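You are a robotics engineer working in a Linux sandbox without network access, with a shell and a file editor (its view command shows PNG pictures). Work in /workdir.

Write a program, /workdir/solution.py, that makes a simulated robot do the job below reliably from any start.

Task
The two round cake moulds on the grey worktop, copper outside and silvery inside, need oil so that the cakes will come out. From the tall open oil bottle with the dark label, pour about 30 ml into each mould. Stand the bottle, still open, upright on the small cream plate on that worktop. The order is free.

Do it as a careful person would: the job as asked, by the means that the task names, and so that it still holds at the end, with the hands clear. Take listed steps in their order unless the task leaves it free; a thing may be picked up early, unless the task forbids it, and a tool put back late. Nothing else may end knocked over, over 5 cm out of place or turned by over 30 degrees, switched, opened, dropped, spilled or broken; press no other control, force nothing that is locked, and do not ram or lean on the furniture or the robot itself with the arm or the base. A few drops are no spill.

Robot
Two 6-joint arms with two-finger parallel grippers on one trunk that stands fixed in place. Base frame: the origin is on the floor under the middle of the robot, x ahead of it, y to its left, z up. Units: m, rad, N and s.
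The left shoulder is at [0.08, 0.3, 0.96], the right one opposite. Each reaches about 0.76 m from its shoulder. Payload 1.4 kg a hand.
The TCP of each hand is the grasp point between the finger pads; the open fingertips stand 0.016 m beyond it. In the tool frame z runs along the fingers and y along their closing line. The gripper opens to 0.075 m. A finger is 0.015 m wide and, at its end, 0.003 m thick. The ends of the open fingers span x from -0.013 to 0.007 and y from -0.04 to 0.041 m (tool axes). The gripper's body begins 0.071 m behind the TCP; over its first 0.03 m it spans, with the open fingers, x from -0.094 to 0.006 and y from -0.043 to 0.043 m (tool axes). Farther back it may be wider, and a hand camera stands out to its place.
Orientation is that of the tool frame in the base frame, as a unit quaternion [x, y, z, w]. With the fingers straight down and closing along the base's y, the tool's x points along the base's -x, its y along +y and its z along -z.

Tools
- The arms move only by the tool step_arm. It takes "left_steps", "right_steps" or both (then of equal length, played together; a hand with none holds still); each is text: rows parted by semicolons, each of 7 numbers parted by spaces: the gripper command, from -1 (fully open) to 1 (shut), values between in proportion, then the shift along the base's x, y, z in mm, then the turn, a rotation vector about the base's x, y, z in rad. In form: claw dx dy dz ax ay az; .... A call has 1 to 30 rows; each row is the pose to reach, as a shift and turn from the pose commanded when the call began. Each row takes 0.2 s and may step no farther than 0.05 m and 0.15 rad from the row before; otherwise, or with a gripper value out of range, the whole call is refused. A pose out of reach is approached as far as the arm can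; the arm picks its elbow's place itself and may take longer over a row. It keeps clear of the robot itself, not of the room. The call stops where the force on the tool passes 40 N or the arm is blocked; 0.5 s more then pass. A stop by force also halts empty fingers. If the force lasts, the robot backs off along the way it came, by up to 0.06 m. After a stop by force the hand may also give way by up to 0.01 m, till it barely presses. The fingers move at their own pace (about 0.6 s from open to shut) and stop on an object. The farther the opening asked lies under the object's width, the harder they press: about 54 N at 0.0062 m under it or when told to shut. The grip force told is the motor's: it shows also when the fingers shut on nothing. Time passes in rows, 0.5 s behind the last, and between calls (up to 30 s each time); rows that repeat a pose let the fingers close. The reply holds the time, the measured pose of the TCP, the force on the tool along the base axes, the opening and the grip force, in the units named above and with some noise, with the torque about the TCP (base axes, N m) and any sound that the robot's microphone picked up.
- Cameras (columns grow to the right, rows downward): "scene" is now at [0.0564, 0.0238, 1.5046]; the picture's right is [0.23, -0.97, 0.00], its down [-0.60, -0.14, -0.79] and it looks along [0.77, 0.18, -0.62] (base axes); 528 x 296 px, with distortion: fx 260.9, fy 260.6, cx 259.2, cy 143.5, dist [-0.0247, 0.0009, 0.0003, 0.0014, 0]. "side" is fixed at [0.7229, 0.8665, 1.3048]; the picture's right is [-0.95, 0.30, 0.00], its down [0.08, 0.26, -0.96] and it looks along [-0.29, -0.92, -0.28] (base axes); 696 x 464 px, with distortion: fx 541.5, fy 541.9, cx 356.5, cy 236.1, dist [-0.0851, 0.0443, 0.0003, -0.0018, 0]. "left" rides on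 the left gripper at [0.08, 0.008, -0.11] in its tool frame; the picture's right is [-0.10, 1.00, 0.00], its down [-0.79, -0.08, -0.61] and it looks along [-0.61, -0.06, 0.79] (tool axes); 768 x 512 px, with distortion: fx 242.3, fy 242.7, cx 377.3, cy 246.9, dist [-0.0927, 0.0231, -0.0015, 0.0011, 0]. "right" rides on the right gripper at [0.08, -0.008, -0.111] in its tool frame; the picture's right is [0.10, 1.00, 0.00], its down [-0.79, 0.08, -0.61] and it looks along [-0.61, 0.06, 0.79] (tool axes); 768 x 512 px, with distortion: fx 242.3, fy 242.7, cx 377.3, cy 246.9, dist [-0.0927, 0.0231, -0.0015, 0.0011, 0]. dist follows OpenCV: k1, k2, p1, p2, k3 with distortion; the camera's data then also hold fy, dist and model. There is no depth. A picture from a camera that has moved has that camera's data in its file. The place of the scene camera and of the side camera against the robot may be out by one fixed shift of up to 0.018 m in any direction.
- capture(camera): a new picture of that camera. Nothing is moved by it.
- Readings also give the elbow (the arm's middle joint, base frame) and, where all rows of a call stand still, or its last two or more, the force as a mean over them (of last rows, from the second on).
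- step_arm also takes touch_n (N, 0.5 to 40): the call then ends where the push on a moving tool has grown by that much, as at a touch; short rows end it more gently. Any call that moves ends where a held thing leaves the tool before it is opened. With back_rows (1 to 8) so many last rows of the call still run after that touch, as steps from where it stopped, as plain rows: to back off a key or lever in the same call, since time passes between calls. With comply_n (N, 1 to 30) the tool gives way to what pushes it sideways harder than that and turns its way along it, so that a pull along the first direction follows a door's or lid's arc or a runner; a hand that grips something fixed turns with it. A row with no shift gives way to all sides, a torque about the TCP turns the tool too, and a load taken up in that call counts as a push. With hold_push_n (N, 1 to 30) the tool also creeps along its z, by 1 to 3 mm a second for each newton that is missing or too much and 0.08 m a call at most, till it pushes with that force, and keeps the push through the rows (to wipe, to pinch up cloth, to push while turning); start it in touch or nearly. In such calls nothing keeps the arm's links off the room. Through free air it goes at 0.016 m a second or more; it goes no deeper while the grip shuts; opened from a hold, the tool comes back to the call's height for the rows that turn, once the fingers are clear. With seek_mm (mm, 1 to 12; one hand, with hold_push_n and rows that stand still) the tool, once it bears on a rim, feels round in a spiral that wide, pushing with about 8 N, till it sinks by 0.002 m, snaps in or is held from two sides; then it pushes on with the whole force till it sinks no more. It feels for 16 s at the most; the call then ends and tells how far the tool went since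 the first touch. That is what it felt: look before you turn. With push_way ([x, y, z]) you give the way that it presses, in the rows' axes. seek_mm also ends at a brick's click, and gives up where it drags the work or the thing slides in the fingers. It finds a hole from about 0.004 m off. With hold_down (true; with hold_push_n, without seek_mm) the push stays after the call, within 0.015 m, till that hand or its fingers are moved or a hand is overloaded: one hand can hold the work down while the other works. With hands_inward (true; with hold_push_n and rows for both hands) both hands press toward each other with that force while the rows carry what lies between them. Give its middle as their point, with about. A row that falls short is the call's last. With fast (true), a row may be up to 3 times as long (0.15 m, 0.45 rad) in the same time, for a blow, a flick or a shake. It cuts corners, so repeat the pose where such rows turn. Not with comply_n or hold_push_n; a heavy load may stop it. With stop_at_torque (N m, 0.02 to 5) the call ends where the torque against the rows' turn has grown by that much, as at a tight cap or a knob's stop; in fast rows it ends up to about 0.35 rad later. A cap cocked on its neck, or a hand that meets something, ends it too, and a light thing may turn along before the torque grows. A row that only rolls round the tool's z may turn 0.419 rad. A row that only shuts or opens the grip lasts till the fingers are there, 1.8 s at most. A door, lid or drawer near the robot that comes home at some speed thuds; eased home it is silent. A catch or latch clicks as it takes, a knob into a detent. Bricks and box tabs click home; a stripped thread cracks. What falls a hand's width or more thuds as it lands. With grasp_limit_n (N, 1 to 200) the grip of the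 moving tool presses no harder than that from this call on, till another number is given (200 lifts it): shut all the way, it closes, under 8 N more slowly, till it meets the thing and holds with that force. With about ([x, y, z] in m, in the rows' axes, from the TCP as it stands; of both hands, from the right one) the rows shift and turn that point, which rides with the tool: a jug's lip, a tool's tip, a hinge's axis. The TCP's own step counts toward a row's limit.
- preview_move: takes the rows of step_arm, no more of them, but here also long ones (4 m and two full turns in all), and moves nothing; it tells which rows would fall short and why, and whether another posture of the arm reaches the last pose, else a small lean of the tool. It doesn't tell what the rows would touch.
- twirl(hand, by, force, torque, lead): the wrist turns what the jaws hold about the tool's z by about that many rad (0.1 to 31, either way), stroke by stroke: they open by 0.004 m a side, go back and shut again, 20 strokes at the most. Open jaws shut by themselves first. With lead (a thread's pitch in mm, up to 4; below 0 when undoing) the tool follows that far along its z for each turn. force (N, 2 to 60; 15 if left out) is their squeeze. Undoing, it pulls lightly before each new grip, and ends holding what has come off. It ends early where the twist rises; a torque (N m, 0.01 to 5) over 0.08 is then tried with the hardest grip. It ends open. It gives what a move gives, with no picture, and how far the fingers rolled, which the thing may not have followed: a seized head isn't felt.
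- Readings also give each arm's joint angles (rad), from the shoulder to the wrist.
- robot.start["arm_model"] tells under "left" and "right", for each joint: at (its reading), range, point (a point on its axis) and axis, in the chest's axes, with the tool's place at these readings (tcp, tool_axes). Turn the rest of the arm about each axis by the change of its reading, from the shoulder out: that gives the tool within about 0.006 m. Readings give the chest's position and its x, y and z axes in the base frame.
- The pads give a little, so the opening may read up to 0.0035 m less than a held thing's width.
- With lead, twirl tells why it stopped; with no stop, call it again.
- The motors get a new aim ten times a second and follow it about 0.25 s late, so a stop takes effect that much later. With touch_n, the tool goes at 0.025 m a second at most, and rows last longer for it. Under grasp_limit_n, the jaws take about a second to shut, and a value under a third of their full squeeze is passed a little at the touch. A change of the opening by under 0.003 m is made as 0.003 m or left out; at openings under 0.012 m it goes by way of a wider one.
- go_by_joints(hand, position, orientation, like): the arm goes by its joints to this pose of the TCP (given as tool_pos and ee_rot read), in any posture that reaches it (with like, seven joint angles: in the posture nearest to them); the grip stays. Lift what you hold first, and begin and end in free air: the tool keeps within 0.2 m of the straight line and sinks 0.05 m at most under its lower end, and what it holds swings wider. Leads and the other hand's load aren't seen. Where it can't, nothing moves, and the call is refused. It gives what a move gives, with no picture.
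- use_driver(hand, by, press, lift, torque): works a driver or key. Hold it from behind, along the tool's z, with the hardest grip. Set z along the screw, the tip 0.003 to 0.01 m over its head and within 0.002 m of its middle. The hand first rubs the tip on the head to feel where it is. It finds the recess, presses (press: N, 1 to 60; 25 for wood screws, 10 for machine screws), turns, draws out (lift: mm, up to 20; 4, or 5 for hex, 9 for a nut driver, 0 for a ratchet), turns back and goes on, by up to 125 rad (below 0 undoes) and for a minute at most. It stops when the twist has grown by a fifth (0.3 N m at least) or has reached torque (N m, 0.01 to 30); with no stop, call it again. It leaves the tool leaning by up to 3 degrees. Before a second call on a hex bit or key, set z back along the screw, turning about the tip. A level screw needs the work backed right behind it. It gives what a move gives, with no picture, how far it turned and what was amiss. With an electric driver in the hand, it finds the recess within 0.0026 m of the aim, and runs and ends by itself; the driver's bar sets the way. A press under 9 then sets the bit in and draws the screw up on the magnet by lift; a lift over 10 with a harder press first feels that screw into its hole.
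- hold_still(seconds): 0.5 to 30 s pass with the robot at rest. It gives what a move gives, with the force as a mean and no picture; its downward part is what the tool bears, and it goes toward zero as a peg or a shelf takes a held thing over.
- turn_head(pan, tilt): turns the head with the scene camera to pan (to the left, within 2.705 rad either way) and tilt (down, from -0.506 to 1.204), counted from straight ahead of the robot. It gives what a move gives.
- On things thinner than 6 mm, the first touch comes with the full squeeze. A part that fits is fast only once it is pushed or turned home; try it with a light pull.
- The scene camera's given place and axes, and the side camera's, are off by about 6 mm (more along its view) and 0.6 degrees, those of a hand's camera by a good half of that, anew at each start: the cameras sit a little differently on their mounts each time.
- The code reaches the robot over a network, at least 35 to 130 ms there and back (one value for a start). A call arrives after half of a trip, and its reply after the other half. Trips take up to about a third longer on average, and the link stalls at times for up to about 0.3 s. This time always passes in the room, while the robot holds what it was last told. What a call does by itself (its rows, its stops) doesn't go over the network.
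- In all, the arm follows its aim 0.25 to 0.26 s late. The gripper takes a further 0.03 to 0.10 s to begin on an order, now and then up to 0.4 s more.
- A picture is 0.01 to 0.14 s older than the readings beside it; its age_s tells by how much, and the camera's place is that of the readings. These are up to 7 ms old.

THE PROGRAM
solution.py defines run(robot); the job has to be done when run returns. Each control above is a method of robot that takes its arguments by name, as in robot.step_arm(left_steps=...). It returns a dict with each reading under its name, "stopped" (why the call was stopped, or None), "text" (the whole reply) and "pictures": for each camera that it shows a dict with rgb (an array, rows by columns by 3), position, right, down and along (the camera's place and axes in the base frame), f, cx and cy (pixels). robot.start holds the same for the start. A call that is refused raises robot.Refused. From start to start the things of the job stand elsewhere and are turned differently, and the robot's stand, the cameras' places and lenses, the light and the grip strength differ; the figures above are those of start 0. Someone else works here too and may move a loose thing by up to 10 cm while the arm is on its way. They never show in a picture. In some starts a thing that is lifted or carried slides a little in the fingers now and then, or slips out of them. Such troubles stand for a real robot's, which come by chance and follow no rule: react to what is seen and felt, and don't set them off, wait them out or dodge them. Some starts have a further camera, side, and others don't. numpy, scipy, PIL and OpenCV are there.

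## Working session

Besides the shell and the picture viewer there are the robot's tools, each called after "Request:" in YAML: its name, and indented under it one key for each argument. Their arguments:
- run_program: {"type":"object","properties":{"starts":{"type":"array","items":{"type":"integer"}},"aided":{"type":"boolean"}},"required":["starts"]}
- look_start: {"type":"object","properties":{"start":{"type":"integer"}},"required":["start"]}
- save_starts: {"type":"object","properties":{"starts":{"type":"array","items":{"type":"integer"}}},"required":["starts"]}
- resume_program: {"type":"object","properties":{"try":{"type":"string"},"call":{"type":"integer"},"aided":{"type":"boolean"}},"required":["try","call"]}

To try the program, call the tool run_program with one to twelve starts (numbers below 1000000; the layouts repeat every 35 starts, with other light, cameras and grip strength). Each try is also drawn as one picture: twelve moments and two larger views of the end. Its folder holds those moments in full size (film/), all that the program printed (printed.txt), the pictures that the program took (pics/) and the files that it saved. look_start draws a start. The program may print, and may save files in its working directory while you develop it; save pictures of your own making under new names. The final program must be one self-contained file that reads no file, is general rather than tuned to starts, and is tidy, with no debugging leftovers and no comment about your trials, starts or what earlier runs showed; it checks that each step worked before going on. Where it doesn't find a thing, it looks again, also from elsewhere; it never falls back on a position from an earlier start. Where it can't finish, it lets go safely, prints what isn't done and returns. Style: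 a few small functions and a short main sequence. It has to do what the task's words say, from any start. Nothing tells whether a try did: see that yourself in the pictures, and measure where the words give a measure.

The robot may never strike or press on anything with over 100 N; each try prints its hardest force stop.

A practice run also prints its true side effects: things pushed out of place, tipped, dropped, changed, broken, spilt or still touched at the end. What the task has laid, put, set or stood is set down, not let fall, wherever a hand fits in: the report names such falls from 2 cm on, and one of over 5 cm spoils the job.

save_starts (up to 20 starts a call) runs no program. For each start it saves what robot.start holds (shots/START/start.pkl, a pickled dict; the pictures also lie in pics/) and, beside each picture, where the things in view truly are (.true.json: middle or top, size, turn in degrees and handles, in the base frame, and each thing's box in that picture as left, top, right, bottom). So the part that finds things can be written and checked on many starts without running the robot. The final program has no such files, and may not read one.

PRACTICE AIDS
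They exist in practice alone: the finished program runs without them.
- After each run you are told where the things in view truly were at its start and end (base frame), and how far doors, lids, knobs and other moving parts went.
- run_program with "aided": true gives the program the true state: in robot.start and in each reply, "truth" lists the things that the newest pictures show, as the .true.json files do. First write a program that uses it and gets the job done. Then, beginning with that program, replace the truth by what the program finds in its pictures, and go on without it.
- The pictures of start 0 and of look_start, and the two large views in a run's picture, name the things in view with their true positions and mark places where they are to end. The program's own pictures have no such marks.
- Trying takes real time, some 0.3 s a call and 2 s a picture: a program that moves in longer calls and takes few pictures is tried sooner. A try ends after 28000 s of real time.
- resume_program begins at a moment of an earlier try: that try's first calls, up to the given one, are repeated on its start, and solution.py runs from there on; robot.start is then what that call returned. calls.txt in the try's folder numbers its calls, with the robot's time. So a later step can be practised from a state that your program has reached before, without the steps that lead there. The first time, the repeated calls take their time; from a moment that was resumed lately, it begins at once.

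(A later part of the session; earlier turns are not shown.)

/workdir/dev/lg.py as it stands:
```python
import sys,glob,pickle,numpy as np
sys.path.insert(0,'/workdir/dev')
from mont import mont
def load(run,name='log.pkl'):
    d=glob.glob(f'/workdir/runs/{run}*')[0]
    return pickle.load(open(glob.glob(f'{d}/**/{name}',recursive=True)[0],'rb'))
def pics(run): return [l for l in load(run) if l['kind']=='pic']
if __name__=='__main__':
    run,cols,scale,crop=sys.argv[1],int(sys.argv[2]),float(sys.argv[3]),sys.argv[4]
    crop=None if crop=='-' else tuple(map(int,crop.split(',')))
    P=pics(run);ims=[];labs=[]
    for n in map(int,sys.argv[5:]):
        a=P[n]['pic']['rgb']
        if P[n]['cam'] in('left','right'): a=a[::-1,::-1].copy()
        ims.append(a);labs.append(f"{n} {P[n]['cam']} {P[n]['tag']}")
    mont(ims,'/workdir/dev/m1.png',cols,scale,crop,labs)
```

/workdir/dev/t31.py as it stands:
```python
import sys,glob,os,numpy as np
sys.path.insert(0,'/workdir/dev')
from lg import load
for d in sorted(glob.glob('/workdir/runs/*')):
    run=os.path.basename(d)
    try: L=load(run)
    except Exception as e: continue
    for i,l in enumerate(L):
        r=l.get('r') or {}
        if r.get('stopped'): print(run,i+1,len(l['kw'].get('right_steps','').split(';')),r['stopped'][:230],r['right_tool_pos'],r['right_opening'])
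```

```bash
cd /workdir && f() { cut -c1-185 | sed 's/  */ /g'; }; sed -n '/== pick_up/,$p' runs/022_start1075/trace.txt | grep -A16 -B5 -m1 TROUBLE | f; echo; grep -B4 -A9 'TROUBLE' runs/022_start1075/trace.txt | tail -14 | f; echo; grep -B7 -A8 TROUBLE runs/022_start32/trace.txt | f; sed -i "s/l\['kw'\]/l.get('kw',{})/" dev/t31.py; python dev/t31.py | cut -c1-220
```

```text
 49.9 c18 move r 0 0.532 -0.211 1.013 err [0.4 0.4 0.7] [-0.1 -0.1 -0.2] dq [ 0.1 0. -0.2 0.1 0.3 -0. ] lag 9 1.1 op 75.0
 52.2 c19 move r 0 0.585 -0.206 1.012 err [-0.9 -1.4 -2.6] [-0.1 0.3 -0.1] dq [-0.1 0. 0.3 -0.1 -0. -0. ] lag 6 0.8 op 75.0
 57.5 c21 move r 0.85 0.584 -0.206 1.064 err [ 3.4 0.2 57.4] [ 2. -9.5 0.3] dq [-0.2 -2.3 -1.4 -6. -0.6 -0.1] lag 23 3.2 op 51.7
 57.5 c22 look pic 8 bias [-0. -1. 1.1] ([0.584, -0.208, 1.059], 1, [0.89, 1.229])
 57.5 label -0.0673 0.15/0.03
 57.5 TROUBLE the bottle has slid in the fingers
 57.5 == lower
 59.9 c23 move r 0.85 0.588 -0.206 1.106 err [ 2.5 -0.2 17.5] [ 0.5 -3.1 -0.1] dq [-0. -0.3 -0.7 -2.2 0.1 -0.2] lag 18 3.5 op 50.8
 62.2 c24 move r 0 0.591 -0.206 1.123 err [-0.6 0.8 -0.2] [0.2 0.2 0.2] dq [ 0. -0.1 -0.1 0.4 -0.2 0.2] lag 7 0.8 op 50.4
 62.2 c25 look pic 9 bias [-0.3 -0.8 1.4] ([0.586, -0.208, 1.06], 2, [0.89, 1.23])
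 62.2 == let_go
 69.0 c27 move r 0 0.441 -0.221 1.139 err [0.9 0.1 0. ] [-0.1 -0.1 0.1] dq [-0.1 0.2 0. -0.3 -0.2 -0.1] lag 6 1.0 op 75.0
 69.0 == recover
 69.0 == let_go
 73.8 c29 move r 0 0.341 -0.231 1.154 err [ 0.8 0.7 -0.8] [ 0. 0.1 -0. ] dq [ 0.1 0.2 0.1 -0.2 0.1 0.1] lag 4 0.9 op 75.0
 73.8 == pick_up
 76.3 c30 move r 0 0.373 -0.227 1.031 err [-1.4 0.6 -3.9] [-0. 0.5 0. ] dq [ 0.3 -0. 0.4 0.2 0.2 0.2] lag 2 0.4 op 75.0
 76.3 c31 look pic 10 bias [-0.4 -0.8 1.2] ([0.582, -0.206, 1.059], 0, [0.89, 1.228])
 76.3 standing e [0.1 1.2] z 0.8910 phi 255 sc 0.88
 84.9 c32 move r 0 0.453 -0.218 1.023 err [2.9 0.6 4.4] [ 0. -0.4 0.2] dq [-0.2 0.2 -0.8 0.2 -0.3 -0.1] lag 8 1.0 op 75.0
 84.9 c33 look pic 11 bias [-0.3 -0.6 1.2] ([0.582, -0.206, 1.059], 0, [0.89, 1.228])
 84.9 standing e [4.4 1.4] z 0.8930 phi 255 sc 0.76

 288.6 c113 move r 0 0.596 -0.205 1.010 err [-0.6 0.1 2.7] [ 0.1 -0.2 -0.1] dq [ 0.1 -0.4 0. 0.1 0.1 0. ] lag 11 1.2 op 74.5
 294.2 c115 move r 0.85 0.594 -0.205 1.066 err [ 4.3 0.5 26.3] [ 0.8 -4.3 -0.1] dq [-0. -0.7 -1.2 -2.5 0.1 -0.1] lag 13 3.0 op 59.6
 294.2 c116 look pic 34 bias [-0.1 -0.9 1.2] ([0.591, -0.209, 1.06], 2, [0.889, 1.23])
 294.2 label -0.0925 0.05/0.05
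 294.2 TROUBLE the bottle has slid in the fingers
 294.2 == lower
 296.4 c117 move r 0.85 0.599 -0.203 1.076 err [ 2.2 -0.1 16.6] [ 0.3 -2.7 -0.2] dq [ 0. -0.4 -0.8 -1.5 0.3 -0.3] lag 24 4.8 op 59.6
 298.8 c118 move r 0 0.601 -0.203 1.092 err [ 1.6 -0. -1.5] [0.2 0.2 0.1] dq [-0.1 0.4 -0.3 0.2 -0.3 0.3] lag 9 1.1 op 59.6
 298.8 c119 look pic 35 bias [-0. -0.8 1.3] ([0.596, -0.206, 1.059], 1, [0.89, 1.229])
 298.8 == let_go
 305.2 c121 move r 0 0.454 -0.218 1.106 err [ 0.6 -1.7 -3.3] [-0.3 0.3 -0.1] dq [-0.3 0.2 0.3 -0.2 -0.2 -0.2] lag 5 0.8 op 74.5
 305.2 == recover
 305.2 == let_go
 310.1 c123 move r 0 0.341 -0.231 1.118 err [0.1 1. 0.5] [ 0.1 -0.1 0.2] dq [ 0.2 0.1 0. -0.2 0. 0. ] lag 7 1.3 op 74.5

 124.2 c49 look pic 16 bias [ 1.9 -1.7 -1.9] ([0.696, 0.002, 1.151], 3, [0.98, 1.322])
 124.2 label -0.0709 0.54/0.04
 124.2 hold grip 123.9 z -2.0 y -0.4 pitch 7.9 roll -0.5
 126.6 c50 move r 1 0.596 -0.017 1.130 err [ 2.3 -0.9 0.7] [ 0.1 -0.2 -0.1] dq [-0.2 0.3 -0.4 -0.2 -0.2 -0. ] lag 51 8.9 op 60.1
 129.3 c51 move r 1 0.678 0.003 1.133 err [-1.6 -0.2 -3.4] [-0.6 0.4 -0.1] dq [ 0.1 -0.5 1.3 -0.3 0.2 -0.3] lag 60 9.9 op 60.1
 131.6 c52 move r 1 0.696 0.012 1.056 err [ 0.5 1. -8.2] [0.2 0.7 0.2] dq [-0. 0.5 0.4 -0.3 -0.3 0.5] lag 69 10.3 op 60.1
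 131.6 c53 look pic 17 bias [ 2.2 -2.3 -2.1] ([0.706, 0.012, 1.088], 2, [0.917, 1.258])
 133.8 TROUBLE the right arm was stopped: stopped in row 4 (right hand): the arm was blocked; the commanded pose is now the measured one
 133.8 == recover
 133.8 == stand_on_plate
 138.9 c55 move r 1 0.514 -0.293 1.131 err [10.9 1.8 30.9] [ 1.6 -4.6 -0.2] dq [ 0.2 1.1 -3.4 -2.6 0.1 1.9] lag 23 5.2 op 60.1
 138.9 search pic 18 plate_score 0.572 -0.173 e[-15.7 -0.3] 0.94
 142.0 c57 move r 1 0.574 -0.174 1.059 err [2.5 1.2 6.8] [-0.1 -1.3 0.4] dq [-0. 0.1 -0.5 -0.8 -0.3 -0.5] lag 29 4.9 op 60.1
 142.0 c58 look pic 19 bias [ 2. -1.3 -1.4] ([0.584, -0.177, 1.111], 1, [0.942, 1.281])
 143.7 c59 move r 1 0.574 -0.174 1.044 err [-0.6 -0.3 1.1] [-0.2 -0.2 0.1] dq [-0. -0.2 0.2 -0.2 -0. -0.3] lag 29 5.0 op 60.1
 143.7 == lower
006_start16 19 1 stopped in row 6 (right hand): the arm was blocked; the commanded pose is now the measured one [0.7058, -0.1981, 1.0378] 0.0601
006_start29 19 1 stopped in row 6 (right hand): the arm was blocked; the commanded pose is now the measured one [0.7105, -0.204, 1.0325] 0.0595
007_start16 2 1 stopped in row 1 (right hand): the arm was blocked; the commanded pose is now the measured one [0.7104, -0.1967, 1.0205] 0.0601
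008_start16 11 1 stopped in row 1 (right hand): the arm was blocked; the commanded pose is now the measured one [0.7109, -0.1969, 1.0207] 0.0601
008_start16 34 1 stopped in row 1 (right hand): the arm was blocked; the commanded pose is now the measured one [0.738, -0.1961, 1.0206] 0.0601
008_start16 49 1 stopped in row 1 (right hand): the arm was blocked; the commanded pose is now the measured one [0.7345, -0.1963, 1.0218] 0.0601
009_start10 3 1 stopped in row 7 (right hand): the arm was blocked; the commanded pose is now the measured one [0.2205, -0.8934, 1.0293] 0.0589
010_start29 3 1 stopped in row 7 (right hand): the arm was blocked; the commanded pose is now the measured one [0.2244, -0.8937, 1.0275] 0.0589
011_start10 3 1 stopped in row 8 (right hand): the arm was blocked; the commanded pose is now the measured one [0.2222, -0.8936, 1.0268] 0.0603
011_start10 4 1 stopped in row 5 (right hand): the arm was blocked; the commanded pose is now the measured one [0.2237, -0.8939, 1.1072] 0.0593
011_start10 5 1 stopped in row 13 (right hand): the arm was blocked; the commanded pose is now the measured one [0.2226, -0.8929, 1.0271] 0.0593
011_start10 6 1 stopped in row 8 (right hand): the arm was blocked; the commanded pose is now the measured one [0.2225, -0.8941, 1.0299] 0.0593
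011_start10 7 1 stopped in row 8 (right hand): the arm was blocked; the commanded pose is now the measured one [0.2227, -0.8947, 1.034] 0.0589
011_start10 11 1 stopped in row 9 (right hand): the arm was blocked; the commanded pose is now the measured one [0.2253, -0.8993, 1.0923] 0.0584
011_start10 13 1 stopped in row 10 (right hand): the arm was blocked; the commanded pose is now the measured one [0.2259, -0.9015, 1.0946] 0.0584
016_start32 22 4 stopped in row 4 (right hand): the arm was blocked; the commanded pose is now the measured one [0.6941, 0.0094, 1.0212] 0.0614
017_start32 22 24 stopped in row 17 (right hand): the held thing left the tool; the commanded pose is now the measured one [0.6851, -0.001, 1.1973] 0.0234
017_start32 168 24 stopped in row 16 (right hand): the held thing left the tool; the commanded pose is now the measured one [0.589, -0.1787, 1.2025] 0.0228
022_start32 54 4 stopped in row 4 (right hand): the arm was blocked; the commanded pose is now the measured one [0.6945, 0.005, 1.0256] 0.0601
```

```bash
cd /workdir; cat dev/mk.sh; wc -l dev/p/*; cat dev/p/a_head.py dev/p/c_arm.py
```

```text
#!/bin/sh
cd /workdir/dev/p
cat a_head.py b_vision.py c_arm.py d_job.py > ../final.py
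if [ "$1" = final ]; then cp ../final.py /workdir/solution.py; else cat ../final.py z_dev.py $1 > /workdir/solution.py; fi
cd /tmp && python -c "import ast;ast.parse(open('/workdir/solution.py').read())"
   62 dev/p/a_head.py
  285 dev/p/b_vision.py
  172 dev/p/c_arm.py
  338 dev/p/d_job.py
   12 dev/p/e1.py
    7 dev/p/e2.py
   63 dev/p/z_dev.py
  939 total
"""Pours 30 ml of oil into each of two cake moulds, then stands the bottle on the plate.

The right hand takes the bottle from the side and pours by rolling its wrist, a dash at a time.
After each dash the hand's camera reads the oil level against the edge of the bottle's label.
Lengths are in m, angles in rad and volumes in ml. A pose is a pair (position, rotation).
"""
from itertools import product

import cv2
import numpy as np
from scipy.ndimage import maximum_filter1d
from scipy.spatial.transform import Rotation as Rot

UP = np.array([0.0, 0.0, 1.0])
DOSE = 30.0
WORKTOP = 0.89
MOULD_HEIGHT = 0.082
PLATE_FLOOR = 0.005

# The bottle: outline as (height, radius), the label's edges and half of the angle that it covers.
PROFILE = np.array([[0, 0.028], [0.005, 0.031], [0.21, 0.031], [0.225, 0.0295], [0.24, 0.025],
                    [0.255, 0.018], [0.27, 0.0125], [0.338, 0.012]])
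HEIGHT, NECK, SHOULDER, RADIUS, BORE, WEIGHT = 0.338, 0.28, 0.22, 0.031, 0.029, 5.6
LABEL_LOW, LABEL_HIGH, LABEL_WRAP = 0.053, 0.187, np.radians(100)

# The grip: high and steep enough to keep the hand's camera off the worktop.
GRIP_HEIGHT, GRIP_DEPTH, GRIP_PITCH = 0.122, 0.003, np.radians(7)
MAX_SLIDE = 0.018
CARRY_HEIGHT, POUR_HEIGHT, POUR_LEAN = WORKTOP + 0.24, WORKTOP + 0.175, -0.1
DASH_ROWS = 6
ATTEMPTS = 10
ML_PER_M = np.pi * BORE ** 2 * 1e6


class Trouble(Exception):
    """A step didn't work out."""


def unit(a):
    return a / np.linalg.norm(a, axis=-1, keepdims=True)


def apart(a, b):
    """The distance between two places as seen from above."""
    return np.linalg.norm((a - b)[:2])


def heading(yaw):
    return np.array([np.cos(yaw), np.sin(yaw), 0.0])


def level(yaw, pitch):
    """Tool rotation with the fingers along yaw, pitched down, and the camera below them."""
    return Rot.from_euler("ZY", [yaw, pitch + np.pi / 2])


def grid(centre, half, step):
    """Points around centre, as far as half (one value for each axis) to either side."""
    spans = [np.arange(-round(h / step), round(h / step) + 1) * step for h in half]
    return centre + np.stack(np.meshgrid(*spans), -1).reshape(-1, 3)


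# ---------------------------------------------------------------- the arm

class Arm:
    """An arm that is steered by its joints, so as to allow for their sag, friction and reading errors."""

    STIFFNESS = np.array([80, 88, 90, 94, 12, 10, 10.0])
    FRICTION = np.radians([[0.35, 0.7, 0, 0.7, 0.7, 0.7, 0.35], [0, 0.35, 0, 0.35, 0.25, 0.1, 0]])
    LIFTING = np.array([1, -1, 0, -1, -1, 1, 1])

    def __init__(self, robot, hand):
        self.robot, self.hand, self.reply = robot, hand, robot.start
        self.model = {key: np.array(value) for key, value in robot.start["arm_model"][hand].items()}
        self.chest = np.array(robot.start["chest position"])
        self.shoulder = self.chest + self.model["point"][0]
        self.grip = -1
        self.load = 0                 # the share of the bottle's weight that the hand bears
        self.bias = np.zeros(7)       # true joint angles less their readings
        self.trim = np.zeros((2, 7))  # learnt addition to the aims: without load, and for the load
        self.mount = None             # true place of the hand's camera less the given one
        self.aim = self.joints()

    def reading(self, name):
        return np.array(self.reply[f"{self.hand}_{name}"])

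    def joints(self):
        return self.reading("joint angles") + self.bias

    def pose(self):
        return self.chain(self.joints())[:2]

    def chain(self, q):
        """The tool's position, rotation and Jacobian at these joint angles."""
        R, shift, axes, points = np.eye(3), self.chest, [], []
        turns = Rot.from_rotvec(self.model["axis"] * (q - self.model["at"])[:, None]).as_matrix()
        for axis, point, turn in zip(self.model["axis"], self.model["point"], turns):
            axes.append(R @ axis)
            points.append(R @ point + shift)
            R, shift = R @ turn, shift + R @ (point - turn @ point)
        p = R @ self.model["tcp"] + shift
        return p, Rot.from_matrix(R @ self.model["tool_axes"].T), np.c_[np.cross(axes, p - points), axes].T

    def solve(self, pose, q):
        """Joint angles near q for a pose, or None where it is out of reach."""
        low, high = self.model["range"].T + np.outer([1, -1], [0.1, 0.1, 0, 0.1, 0.15, 0.1, 0.1])
        low[3] = 0.45
        for _ in range(30):
            p, R, J = self.chain(q)
            error = np.r_[pose[0] - p, (pose[1] * R.inv()).as_rotvec()]
            if np.abs(error).max() < 1e-4:
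                return q
            step = J.T @ np.linalg.solve(J @ J.T + 1e-4 * np.eye(6), error)
            q = np.clip(q + step / max(1, np.abs(step).max() / 0.4), low, high)
        return None

    def reaches(self, pose):
        return self.solve(pose, self.joints()) is not None

    def within_reach(self, p, R):
        """The pose, drawn in toward the shoulder as far as it takes to reach it."""
        inward = unit((self.shoulder - p) * [1, 1, 0])
        pull = next((d for d in np.arange(0, 0.2, 0.005) if self.reaches((p + (d - 0.003) * inward, R))), 0)
        return p + pull * inward, R

    def aim_for(self, q, load, way):
        """The aim that brings the loaded joints to q as they turn the given way."""
        sag = load * WEIGHT * self.chain(q)[2][2] / self.STIFFNESS
        return q - self.bias + sag + np.dot([1, load], self.trim + way * self.FRICTION)

    def send(self, aims):
        (p0, R0, _), rows = self.chain(self.aim), []
        for aim in aims:
            (pa, Ra, _), (pb, Rb, _) = self.chain(self.aim), self.chain(aim)
            parts = 1 + int(max(np.linalg.norm(pb - pa) / 0.044, (Rb * Ra.inv()).magnitude() / 0.14))
            for q in np.linspace(self.aim, aim, parts + 1)[1:]:
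                p, R, _ = self.chain(q)
                rows.append(" ".join(f"{x:.5f}" for x in (self.grip, *(p - p0) * 1000, *(R * R0.inv()).as_rotvec())))
            self.aim = aim
        self.reply = self.robot.step_arm(**{f"{self.hand}_steps": ";".join(rows)})
        if self.reply["stopped"]:
            self.aim = self.reading("joint angles")
            raise Trouble(f"the {self.hand} arm was stopped: {self.reply['stopped']}")

    def move(self, *poses, loads=None, pace=0.03, rest=1, free=True):
        """Goes through the poses in straight lines; returns by how far the last one is missed.

        At the end the aims are eased until the joints' friction bears part of the load: the arm
        then rests in the same way each time, and close enough to its aim not to count as blocked.
        """
        q, (p0, R0), load0, way, aims = self.joints(), self.pose(), self.load, -self.LIFTING, []
        for (p, R), load in zip(poses, loads or [load0] * len(poses)):
            turn = (R * R0.inv()).as_rotvec()
            rows = 1 + int(max(np.linalg.norm(p - p0) / pace, np.linalg.norm(turn) / 0.115, 4 * abs(load - load0)))
            for f in np.linspace(0, 1, min(rows, 20 // len(poses)) + 1)[1:]:
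                step = self.solve((p0 + f * (p - p0), Rot.from_rotvec(f * turn) * R0), q)
                if step is not None:
                    q, way = step, np.where(np.abs(step - q) > 1e-3, np.sign(step - q), way)
                    aims.append(self.aim_for(q, load0 + f * (load - load0), way))
            if step is None:
                raise Trouble(f"a pose is out of the {self.hand} arm's reach")
            p0, R0, load0 = p, R, load
        self.load = load0
        self.send(aims + aims[-1:] * 2 + [self.aim_for(q, self.load, -self.LIFTING)] * rest)
        miss = np.linalg.norm(self.pose()[0] - p0)
        if free and miss > 0.045:
            self.aim = self.aim if self.load else self.reading("joint angles")
            raise Trouble(f"the {self.hand} hand didn't get where it was sent")
        if free:
            self.trim[self.load] += 0.7 * (q - self.joints())
        return miss

    def settle(self, pose, within, **how):
        for _ in range(4):
            if self.move(pose, **how) < within:
                break

    def roll(self, angles):
        """Turns the last joint alone, to these angles from where it is, a row for each."""
        self.send(self.aim + np.outer(angles, np.eye(7)[6]))

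    def set_grip(self, grip):
        self.grip = grip
        self.send([self.aim] * 6)

    def look(self, keep=True):
        """A view from the hand, set right by the room's edges; keep takes that for the wrist's bias."""
        view = View(self.robot.capture(camera=self.hand)["pictures"][self.hand])
        view.into(self.reading("tool_pos"), Rot.from_quat(self.reading("ee_rot")))
        span = 8 if self.mount is None else 3
        if self.mount is None:
            self.mount = mount_error(view)
        view.at = view.at + self.mount
        p, R, J = self.chain(self.joints())
        view.out_of(p, R)
        turn, wrist = squaring_turn(view, span, from_hand=True), J[3:, 4:]
        view.into(p, R)
        bias = np.r_[np.zeros(4), np.linalg.solve(wrist.T @ wrist + 0.003 * np.eye(3), wrist.T @ turn)]
        view.tool = self.chain(self.joints() + bias)[0], Rot.from_rotvec(turn) * R
        view.out_of(*view.tool)
        self.bias = self.bias + keep * bias
        return view


class Head:
    """Finds things with the scene camera."""

    AIMS = ((0.0, 0.72), (0.2, 0.8), (-0.2, 0.65))
    # For each kind: its score, and the least that counts on the whole worktop and near a former place.
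    KINDS = {"bottle": (bottle_score, 0.28, 0.28), "mould": (mould_score, 0.6, 0.45), "plate": (plate_score, 0.55, 0.22)}

    def __init__(self, robot):
        self.robot, self.aim, self.turn, self.shift = robot, None, None, np.zeros(3)

    def look(self, aim):
        if aim != self.aim:
            self.robot.turn_head(pan=aim[0], tilt=aim[1])
        view = View(self.robot.capture(camera="scene")["pictures"]["scene"])
        if aim != self.aim:
            self.aim, self.turn = aim, Rot.from_rotvec(squaring_turn(view, 4, from_hand=False))
        view.at, view.axes = view.at + self.shift, self.turn * view.axes
        return view

    def find(self, kind, near=None, count=1):
        """The places of so many things of a kind: on the whole worktop, or near a former place."""
        score, least = self.KINDS[kind][0], self.KINDS[kind][1 if near is None else 2]
        area = ((0.67, 0.0, WORKTOP), (0.2, 0.52)) if near is None else (near, (0.11, 0.11))
        for aim in self.AIMS:
            places, scores = zip(*search(self.look(aim), score, *area, count))
            if min(scores) > least:
                return sorted(places, key=lambda place: place[1])
        raise Trouble(f"the {kind} wasn't found")
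```

```bash
cd /workdir; cat dev/p/d_job.py; cat dev/p/z_dev.py; cat dev/p/e2.py
```

```text
# ---------------------------------------------------------------- the job

def tilt_to_pour(left, wanted):
    """About the tilt at which a dash pours so much, with so much left in the bottle."""
    return np.radians(100.1 - 0.06 * left + 1.07 * np.sqrt(max(wanted, 0)))


class Mould:
    def __init__(self, place):
        self.place, self.oil, self.visits = place, 0.0, 0

    def done(self):
        return self.oil > DOSE - 2


class Job:
    def __init__(self, robot):
        self.robot, self.arm, self.head = robot, Arm(robot, "right"), Head(robot)
        self.moulds, self.plate, self.on_plate = [], None, False
        self.bottle = None            # where the bottle stands or last stood; None if it is lost
        self.sighted = None           # where the head has seen it
        self.facing = 0.0             # which way its label faces
        self.foot = self.axis = None  # the held bottle, in the tool frame
        self.left = 135.0             # the oil in it, as last seen
        self.unmeasured = None        # the last dash, until it is booked: mould, tilt and the oil before
        self.late = 0.0               # how much more tilt than expected the oil needs

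    # Finding things

    def park(self):
        self.arm.move((np.array([0.33, -0.4, 1.1]), level(0.4, 0.35)))

    def clear_view(self):
        """Takes both hands out of the head's way."""
        left = Arm(self.robot, "left")
        down = left.pose()[1]
        left.move((np.array([0.31, 0.33, 0.95]), down), (np.array([0.26, 0.46, 0.97]), down))
        self.arm.move((np.array([0.31, -0.36, 0.98]), self.arm.pose()[1]))
        self.park()
        self.arm.look()

    def survey(self):
        """Finds the things with the head, and sets its camera right by a look from the hand."""
        self.park()
        (bottle,), (plate,) = self.head.find("bottle"), self.head.find("plate")
        moulds = self.head.find("mould", count=2)
        self.arm.move((np.array([0.39, bottle[1] - 0.07, 1.11]), level(0.2, 0.8)))
        view, shifts = self.arm.look(), []
        for place, score in zip([plate, *moulds], (plate_score, mould_score, mould_score)):
            (seen, fit), = search(view, score, place, (0.035, 0.035))
            if fit > 0.5:
                shifts.append(seen - place)
        shift = np.mean(shifts, 0) if shifts else 0
        self.head.shift = self.head.shift + shift
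        self.bottle = self.sighted = bottle + shift
        self.plate, self.moulds = plate + shift, [Mould(place + shift) for place in moulds]

    def see_bottle(self):
        """Refines the standing bottle's place by a look from the hand."""
        view, guess = self.arm.look(), self.bottle
        _, foot, _ = fit_standing(view, guess, np.arange(-0.11, 0.07, 0.003), np.linspace(-0.018, 0.018, 5))
        score, foot, self.facing = fit_standing(view, foot, np.arange(-0.004, 0.004, 0.0007), [0])
        moved = apart(foot, guess) > 0.03
        self.bottle = foot if score > (0.45 if moved else 0.16) else None
        if moved or self.bottle is None:
            raise Trouble("the bottle isn't where it was")

    # Holding the bottle

    def approach_yaw(self, spot):
        """A handy direction to come from, within reach, that keeps the hand's camera clear of the moulds."""
        def cost(yaw):
            track = spot - np.outer(np.linspace(0.08, 0.32, 9), heading(yaw))
            gap = min(np.linalg.norm(track - mould.place, axis=1).min() for mould in self.moulds)
            near = self.arm.reaches((spot + 0.025 * heading(yaw) + GRIP_HEIGHT * UP, level(yaw, GRIP_PITCH)))
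            return abs(yaw - 0.6 * np.arctan2(away[1], away[0])) + 30 * max(0, 0.135 - gap) + 0.4 * (not near)

        away = spot - self.arm.shoulder
        return min(np.arange(-0.6, 1.0, 0.05), key=cost)

    def before(self, yaw, gap):
        """The pose that has the open hand so far in front of the standing bottle."""
        return self.bottle - gap * heading(yaw) + (GRIP_HEIGHT + max(0.11 * gap - 0.004, 0)) * UP, level(yaw, GRIP_PITCH)

    def grasp(self, yaw):
        """Closes in on the bottle, looking again at each step, and shuts the fingers on it."""
        for gap in (0.21, 0.13, 0.06):
            self.arm.settle(self.before(yaw, gap), 0.008)
            self.see_bottle()
        self.arm.settle(self.before(yaw, 0.05), 0.0025)
        gaps = [gap for gap in np.arange(-GRIP_DEPTH, 0.006, 0.002) if self.arm.reaches(self.before(yaw, gap - 0.002))]
        self.arm.settle(self.before(yaw, min(gaps, default=0.006)), 0.004, pace=0.012)
        self.arm.set_grip(1)
        if not 0.055 < self.arm.reading("opening") < 0.066:
            self.bottle = None
            raise Trouble("the fingers didn't close on the bottle")

    def lift(self, yaw):
        """Lifts the bottle straight up, seeing to its hold on the way. One that slips is stood down again."""
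        p, R = self.arm.pose()
        try:
            for z in (p[2] + 0.055, CARRY_HEIGHT):
                above = self.arm.within_reach(np.r_[p[:2], z], R)
                self.arm.move(self.arm.pose(), above, loads=[0.85] * 2, pace=0.012, free=False)
                self.check_hold(self.arm.look())
        except Trouble:
            if self.holding():
                self.lower(self.bottle, yaw)
            raise
        self.arm.move((above[0] - 0.09 * heading(yaw), R), loads=[1])

    def pick_up(self):
        """Takes the bottle. Where it sits in the hand tells where it stood, which sets the head right."""
        if self.bottle is None:
            self.park()
            self.bottle = self.sighted = self.head.find("bottle")[0]
        yaw = self.approach_yaw(self.bottle)
        self.grasp(yaw)
        p, R = self.arm.pose()
        self.foot, self.axis = R.inv().apply(self.bottle - p) * [1, 0, 1], unit(R.inv().apply(UP) * [1, 0, 1])
        self.on_plate = False
        self.lift(yaw)
        stood = p + R.apply(self.foot + 0.07 * self.axis)
        if apart(stood, self.sighted) < 0.025:
            self.head.shift = self.head.shift + (stood - self.sighted) * [1, 1, 0]
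            self.sighted = stood

    def holding(self):
        """Whether the fingers have the bottle, if only by its neck."""
        return self.foot is not None and self.arm.reading("opening") > 0.015

    def check_hold(self, view):
        """Sees by its outline and the label's edge how the bottle sits in the fingers now."""
        if self.arm.reading("opening") < 0.05:
            self.foot = -NECK * self.axis
            raise Trouble("the bottle has slipped")
        view.into(*view.tool)
        grip = -self.foot @ self.axis
        middle, self.axis = Cylinder(view, self.foot, self.axis).refitted(grip - 0.09, grip - 0.008)
        grips = np.arange(max(GRIP_HEIGHT - 0.007, grip - 0.012), GRIP_HEIGHT + 0.03, 0.00005)
        edge = Cylinder(view, middle, self.axis).label_edge(self.facing, LABEL_LOW - grips)
        grip = grips[edge.argmax()] if edge.max() > 0.22 else SHOULDER
        self.foot = middle - grip * self.axis
        if grip > GRIP_HEIGHT + MAX_SLIDE or not -0.025 < middle[2] < 0.009:
            raise Trouble("the bottle has slid in the fingers")
        return Cylinder(view, self.foot, self.axis)

    def tilt(self):
        return np.arccos(self.arm.pose()[1].apply(self.axis * [1, 0, 1])[2])

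    def tilted(self, yaw, tilt, lean=0.0):
        """The tool's rotation that tilts the held bottle to the left of yaw, and leans it away."""
        return Rot.from_euler("ZYX", [yaw, lean, -tilt]) * level(0, np.arctan2(-self.axis[2], -self.axis[0]))

    def standing(self, spot, yaw):
        """The pose that has the held bottle upright with its foot at spot."""
        return spot - self.tilted(yaw, 0).apply(self.foot), self.tilted(yaw, 0)

    # Pouring

    def over(self, mould, tilt):
        """The hand's place and yaw for pouring: over the mould's middle, or as near it as the arm gets."""
        inward = unit((self.arm.shoulder - mould.place) * [1, 1, 0])
        for short, yaw in product(np.arange(0, 0.058, 0.003), (-0.15, -0.05, 0.05)):
            R = self.tilted(yaw, tilt, POUR_LEAN)
            p = np.r_[(mould.place + short * inward - R.apply(self.foot + HEIGHT * self.axis))[:2], POUR_HEIGHT]
            if self.arm.reaches((p, R)):
                return p, yaw
        raise Trouble("a mould is out of reach")

    def read_level(self, mould, tilt):
        """One reading of the oil in the bottle, with the camera about as high as the level last seen."""
        below = -self.foot @ self.axis - 0.063 - self.left / ML_PER_M
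        p, yaw = self.over(mould, np.pi / 2)
        R = self.tilted(yaw, tilt, np.clip(-below * np.cos(tilt) / 0.11 - 0.04, -0.3, 0))
        p = np.r_[p[:2] + 0.015 * unit((self.arm.shoulder - p)[:2]), CARRY_HEIGHT]
        self.arm.move(self.arm.within_reach(p, R), rest=4)
        view, levels = self.arm.look(keep=False), np.arange(0.01, 0.1, 0.0001)
        edge = self.check_hold(view).oil_edge(view.tool[1].inv().apply(UP), levels)
        return levels[edge.argmax()] * ML_PER_M if edge.max() > 0.06 else None

    def oil_left(self, mould):
        """The oil in the bottle, by two readings at different tilts that agree."""
        readings = []
        for tilt in np.radians([48, 40, 55, 33, 44]):
            volume = self.read_level(mould, tilt)
            if volume is None or self.unmeasured and not -5 < self.unmeasured[2] - volume < 45:
                continue
            for other in readings:
                if abs(other - volume) < 3:
                    return (other + volume) / 2
            readings.append(volume)
            self.left = min(self.left, volume)
        raise Trouble("the oil's level can't be read")

    def measure(self, mould):
        """Reads the bottle, books what the last dash has poured and learns from that."""
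        self.left = self.oil_left(mould)
        if self.unmeasured:
            (served, tilt, before), self.unmeasured = self.unmeasured, None
            served.oil += before - self.left
            self.late += 0.7 * (tilt - self.late - tilt_to_pour(before, before - self.left))

    def aim_at(self, mould, tilt):
        """Holds the bottle's mouth over the mould, and follows if the head finds the mould elsewhere."""
        for _ in range(4):
            p, yaw = self.over(mould, tilt)
            self.arm.move((p, self.tilted(yaw, tilt, POUR_LEAN)))
            self.check_hold(self.arm.look())
            p, yaw = self.over(mould, tilt)
            self.arm.settle((p, self.tilted(yaw, tilt, POUR_LEAN)), 0.006)
            former, (mould.place,) = mould.place, self.head.find("mould", mould.place)
            if apart(mould.place, former) < 0.012:
                return
        raise Trouble("a mould's place stays unsure")

    def dash(self, mould, tilt):
        """Tips the bottle over the mould for a moment."""
        self.aim_at(mould, tilt - np.radians(7))
        self.arm.roll([self.tilt() - tilt + np.radians(5)] * 3)
        self.unmeasured, self.left = (mould, tilt, self.left), self.left - 10
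        self.arm.roll([self.tilt() - tilt] * DASH_ROWS + [np.radians(5)])

    def oil(self, mould):
        """Pours dash by dash until the mould has its dose."""
        mould.visits += 1
        for _ in range(10):
            self.measure(mould)
            if mould.done():
                return
            wanted = min(0.8 * (DOSE + 0.5 - mould.oil), 13)
            self.dash(mould, tilt_to_pour(self.left, wanted) + self.late)
        raise Trouble("the oil doesn't flow")

    # Putting the bottle down

    def carry_to(self, spot, yaw):
        """Brings the bottle upright above spot, with its foot higher than the moulds."""
        if self.tilt() > np.radians(85):
            self.arm.roll([np.radians(15)])
        p, R = self.arm.pose()
        goal = self.arm.within_reach(*self.standing(spot + (MOULD_HEIGHT + 0.035) * UP, yaw))
        self.arm.move(self.arm.within_reach(np.r_[p[:2], goal[0][2]], R), goal)

    def set_down(self, spot, yaw):
        """Brings the bottle close over spot and stands it there."""
        self.arm.move(*(self.arm.within_reach(*self.standing(spot + z * UP, yaw)) for z in (0.1, 0.04)))
        self.arm.look()
        self.arm.settle(self.arm.within_reach(*self.standing(spot + 0.025 * UP, yaw)), 0.005)
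        self.lower(spot, yaw)

    def lower(self, spot, yaw):
        """Lowers the bottle until the hand no longer follows, eases it onto its foot and lets go."""
        p, R = self.standing(spot, yaw)
        for z in np.arange(self.arm.pose()[0][2] - 0.015, spot[2] + GRIP_HEIGHT - 0.05, -0.012):
            self.arm.move(self.arm.within_reach(np.r_[p[:2], z], R), pace=0.012, free=False)
            if self.arm.pose()[0][2] > z + 0.007:
                break
        rest = self.arm.within_reach(self.arm.pose()[0], R)
        self.arm.move(rest, rest, loads=[0.5, 0], free=False)
        self.arm.look()
        self.bottle = spot
        self.let_go()

    def let_go(self):
        """Opens the hand and draws it straight back."""
        self.arm.set_grip(-1)
        self.foot = self.axis = None
        p, R = self.arm.pose()
        back = -unit(R.apply([0, 0, 1]) * [1, 1, 0]) * np.clip(p[0] - 0.34, 0, 0.15)
        self.arm.move((p + 0.4 * back, R), (p + back + 0.015 * UP, R), loads=[0, 0], pace=0.015, free=False)

    def stand_on_plate(self):
        """Finds the plate anew, stands the bottle on it and sees that it stands in the middle."""
        yaw = self.approach_yaw(self.plate)
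        self.carry_to(self.plate - 0.14 * heading(yaw + 0.9), yaw)
        (self.plate,) = self.head.find("plate", self.plate)
        yaw = self.approach_yaw(self.plate)
        self.set_down(self.plate + PLATE_FLOOR * UP, yaw)
        self.arm.settle(self.before(yaw, 0.16), 0.008)
        self.see_bottle()
        self.park()
        (self.plate,) = self.head.find("plate", self.plate)
        if apart(self.bottle, self.plate) > 0.03:
            raise Trouble("the bottle stands off the plate's middle")
        self.on_plate = True

    # The whole

    def recover(self):
        """Gets to where the bottle stands and the hand is empty, ready for a fresh grip."""
        if self.holding():
            self.stand_on_plate()
        elif self.plate is not None:
            self.let_go()

    def put_back(self):
        if self.holding():
            yaw = self.approach_yaw(self.bottle)
            self.carry_to(self.bottle, yaw)
            self.set_down(self.bottle, yaw)

    def work(self):
        if self.arm.mount is None:
            self.clear_view()
        if not self.moulds:
            self.survey()
        if self.undone():
            self.pick_up()
            for mould in sorted(self.moulds, key=lambda mould: mould.visits):
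                if not mould.done():
                    self.oil(mould)
            self.stand_on_plate()

    def undone(self):
        short = [f"a mould has only {mould.oil:.0f} ml" for mould in self.moulds if not mould.done()]
        return short + ["no oil is poured"] * (not self.moulds) + ["the bottle isn't on the plate"] * (not self.on_plate)


def succeeds(robot, *steps):
    try:
        for step in steps:
            step()
    except (Trouble, robot.Refused) as trouble:
        print(f"Trouble: {trouble}.")
        return False
    return True


def run(robot):
    job = Job(robot)
    if not any(succeeds(robot, job.recover, job.work) for _ in range(ATTEMPTS)):
        for step in (job.recover, job.put_back, job.park):
            succeeds(robot, step)
    if job.undone():
        print("Not done: " + "; ".join(job.undone()) + ".")
    else:
        print("Done. The moulds got " + " and ".join(f"{mould.oil:.1f}" for mould in job.moulds) + " ml.")


# ================= dev hooks
import pickle, functools
np.set_printoptions(precision=1, suppress=True, linewidth=200)
LOG = []; OUT = open('trace.txt', 'w'); NOW = {'t': 0, 'truth': {}}
def T(*a): print('%6.1f' % NOW['t'], *a, file=OUT, flush=True)
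class Spy:
    def __init__(s, robot): s.robot = robot; s.start = robot.start; s.Refused = robot.Refused; s.n = 0
    def __getattr__(s, name):
        def call(**kw):
            r = getattr(s.robot, name)(**kw); s.n += 1
            NOW['t'] = r.get('time_s', NOW['t']); NOW['n'] = s.n
            for t in r.get('truth') or []:
                if t['name'] in ('oil bottle', 'dessert plate', 'copper cake mould'): NOW['truth'].setdefault(t['name'], []).append(t)
            if name == 'capture':
                NOW['pic'] = len([l for l in LOG if l['kind'] == 'pic'])
                LOG.append(dict(kind='pic', cam=kw['camera'], tag='c%d t%.0f' % (s.n, NOW['t']), pic=r['pictures'][kw['camera']], truth=r.get('truth')))
                NOW['last'] = r.get('truth') or []
            else: LOG.append(dict(kind=name, kw=kw, r={k: v for k, v in r.items() if k not in ('text', 'truth')}))
            return r
        return call
def tru(name): return [t for t in NOW.get('last', []) if name in t['name']]
def terr(p, name): return min([(p - t['centre'])[:2] * 1e3 for t in tru(name)] or [np.full(2, np.nan)], key=np.linalg.norm)
def hook(owner, name, after=None, before=None):
    f = owner[name] if isinstance(owner, dict) else getattr(owner, name)
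    @functools.wraps(f)
    def g(*a, **k):
        if before: before(*a, **k)
        r = f(*a, **k)
        if after: after(r, *a, **k)
        return r
    if isinstance(owner, dict): owner[name] = g
    else: setattr(owner, name, g)
def _sent(r, s, aims):
    p, R, _ = s.chain(s.aim); p1, R1, _ = s.chain(s.reading('joint angles'))
    NOW['lag'] = 'lag %2.0f %4.1f' % (np.linalg.norm(p - p1) * 1e3, np.degrees((R * R1.inv()).magnitude()))
    LOG[-1].update(aim=s.aim.copy(), load=s.load, bias=s.bias.copy(), trim=s.trim.copy())
def _moved(r, s, *poses, **k):
    p, R = s.pose(); q = s.solve(poses[-1], s.joints()); q = s.joints() if q is None else q
    T('c%d' % NOW['n'], 'move', s.hand[0], s.load, '%.3f %.3f %.3f' % tuple(poses[-1][0]), 'err', (p - poses[-1][0]) * 1e3, np.degrees((R * poses[-1][1].inv()).as_rotvec()), 'dq', np.degrees(s.joints() - q)[[0, 1, 3, 4, 5, 6]], NOW['lag'], 'op %.1f' % (s.reading('opening') * 1e3))
def _looked(v, s, keep=True):
    LOG[-1].update(at=v.at.copy(), axes=v.axes.as_quat(), tool=(v.tool[0], v.tool[1].as_quat()))
    b = tru('oil bottle')
    T('c%d' % NOW['n'], 'look pic', NOW['pic'], 'bias', np.degrees(s.bias[4:]), '' if keep else np.degrees((v.tool[1] * s.pose()[1].inv()).as_rotvec()), *[(t['centre'], t['tilt'], t['foot_top_z']) for t in b])
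def _held(r, s, view): T('   hold grip %.1f z %.1f y %.1f pitch %.1f roll %.1f' % (-s.foot @ s.axis * 1e3, (s.foot - s.axis * (s.foot @ s.axis))[2] * 1e3, (s.foot - s.axis * (s.foot @ s.axis))[1] * 1e3, np.degrees(np.arctan2(-s.axis[2], -s.axis[0])), np.degrees(s.axis[1])))
def _pre_hold(s, view): [l for l in LOG if l['kind'] == 'pic'][-1].update(foot=s.foot.copy(), axis=s.axis.copy(), facing=s.facing)
def peaks(e, x, gap): k = e.argmax(); return x[k], e[k], e[np.abs(x - x[k]) > gap].max()
hook(Arm, 'send', _sent); hook(Arm, 'move', _moved); hook(Arm, 'look', _looked); hook(Job, 'check_hold', _held, _pre_hold)
hook(globals(), 'mount_error', lambda r, v: T('mount', r * 1e3))
hook(globals(), 'search', lambda r, v, f, c, h, n=1: T('   search pic', NOW['pic'], f.__name__, *['%.3f %.3f e%s %.2f' % (*p[:2], terr(p, f.__name__.split('_')[0].replace('bottle', 'oil bottle')), s) for p, s in r]))
hook(globals(), 'fit_standing', lambda r, v, g, d, sd: len(d) < 30 and T('   standing e', terr(r[1], 'oil bottle'), 'z %.4f phi %.0f sc %.2f' % (r[1][2], np.degrees(r[2]), r[0])))
hook(Cylinder, 'label_edge', lambda r, s, f, z: T('   label %.4f %.2f/%.2f' % peaks(r, z, 0.003)))
hook(Cylinder, 'oil_edge', lambda r, s, up, z: T('   oil %.1f %.2f/%.2f' % peaks(r, z * np.pi * BORE ** 2 * 1e6, 10)))
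hook(Job, 'oil_left', lambda r, s, m: T('LEFT %.1f' % r))
hook(Job, 'dash', lambda r, s, m, t: T('c%d DASH aim %.2f late %.2f' % (NOW['n'], np.degrees(t), np.degrees(s.late)), NOW['lag']))
for _n in ('survey', 'pick_up', 'lower', 'let_go', 'stand_on_plate', 'recover'): hook(Job, _n, before=lambda *a, _n=_n: T('==', _n))
_init = Trouble.__init__
Trouble.__init__ = lambda s, m: (T('TROUBLE', m), _init(s, m))[1]
_run = run
def run(robot):
    try: (experiment if 'experiment' in globals() else _run)(Spy(robot))
    finally: pickle.dump(LOG, open('log.pkl', 'wb'))
def experiment(robot):
    job = Job(robot)
    job.clear_view(); job.survey()
    for i in range(5):
        if not succeeds(robot, job.pick_up, job.put_back):
            succeeds(robot, job.recover)
    succeeds(robot, job.park)
```

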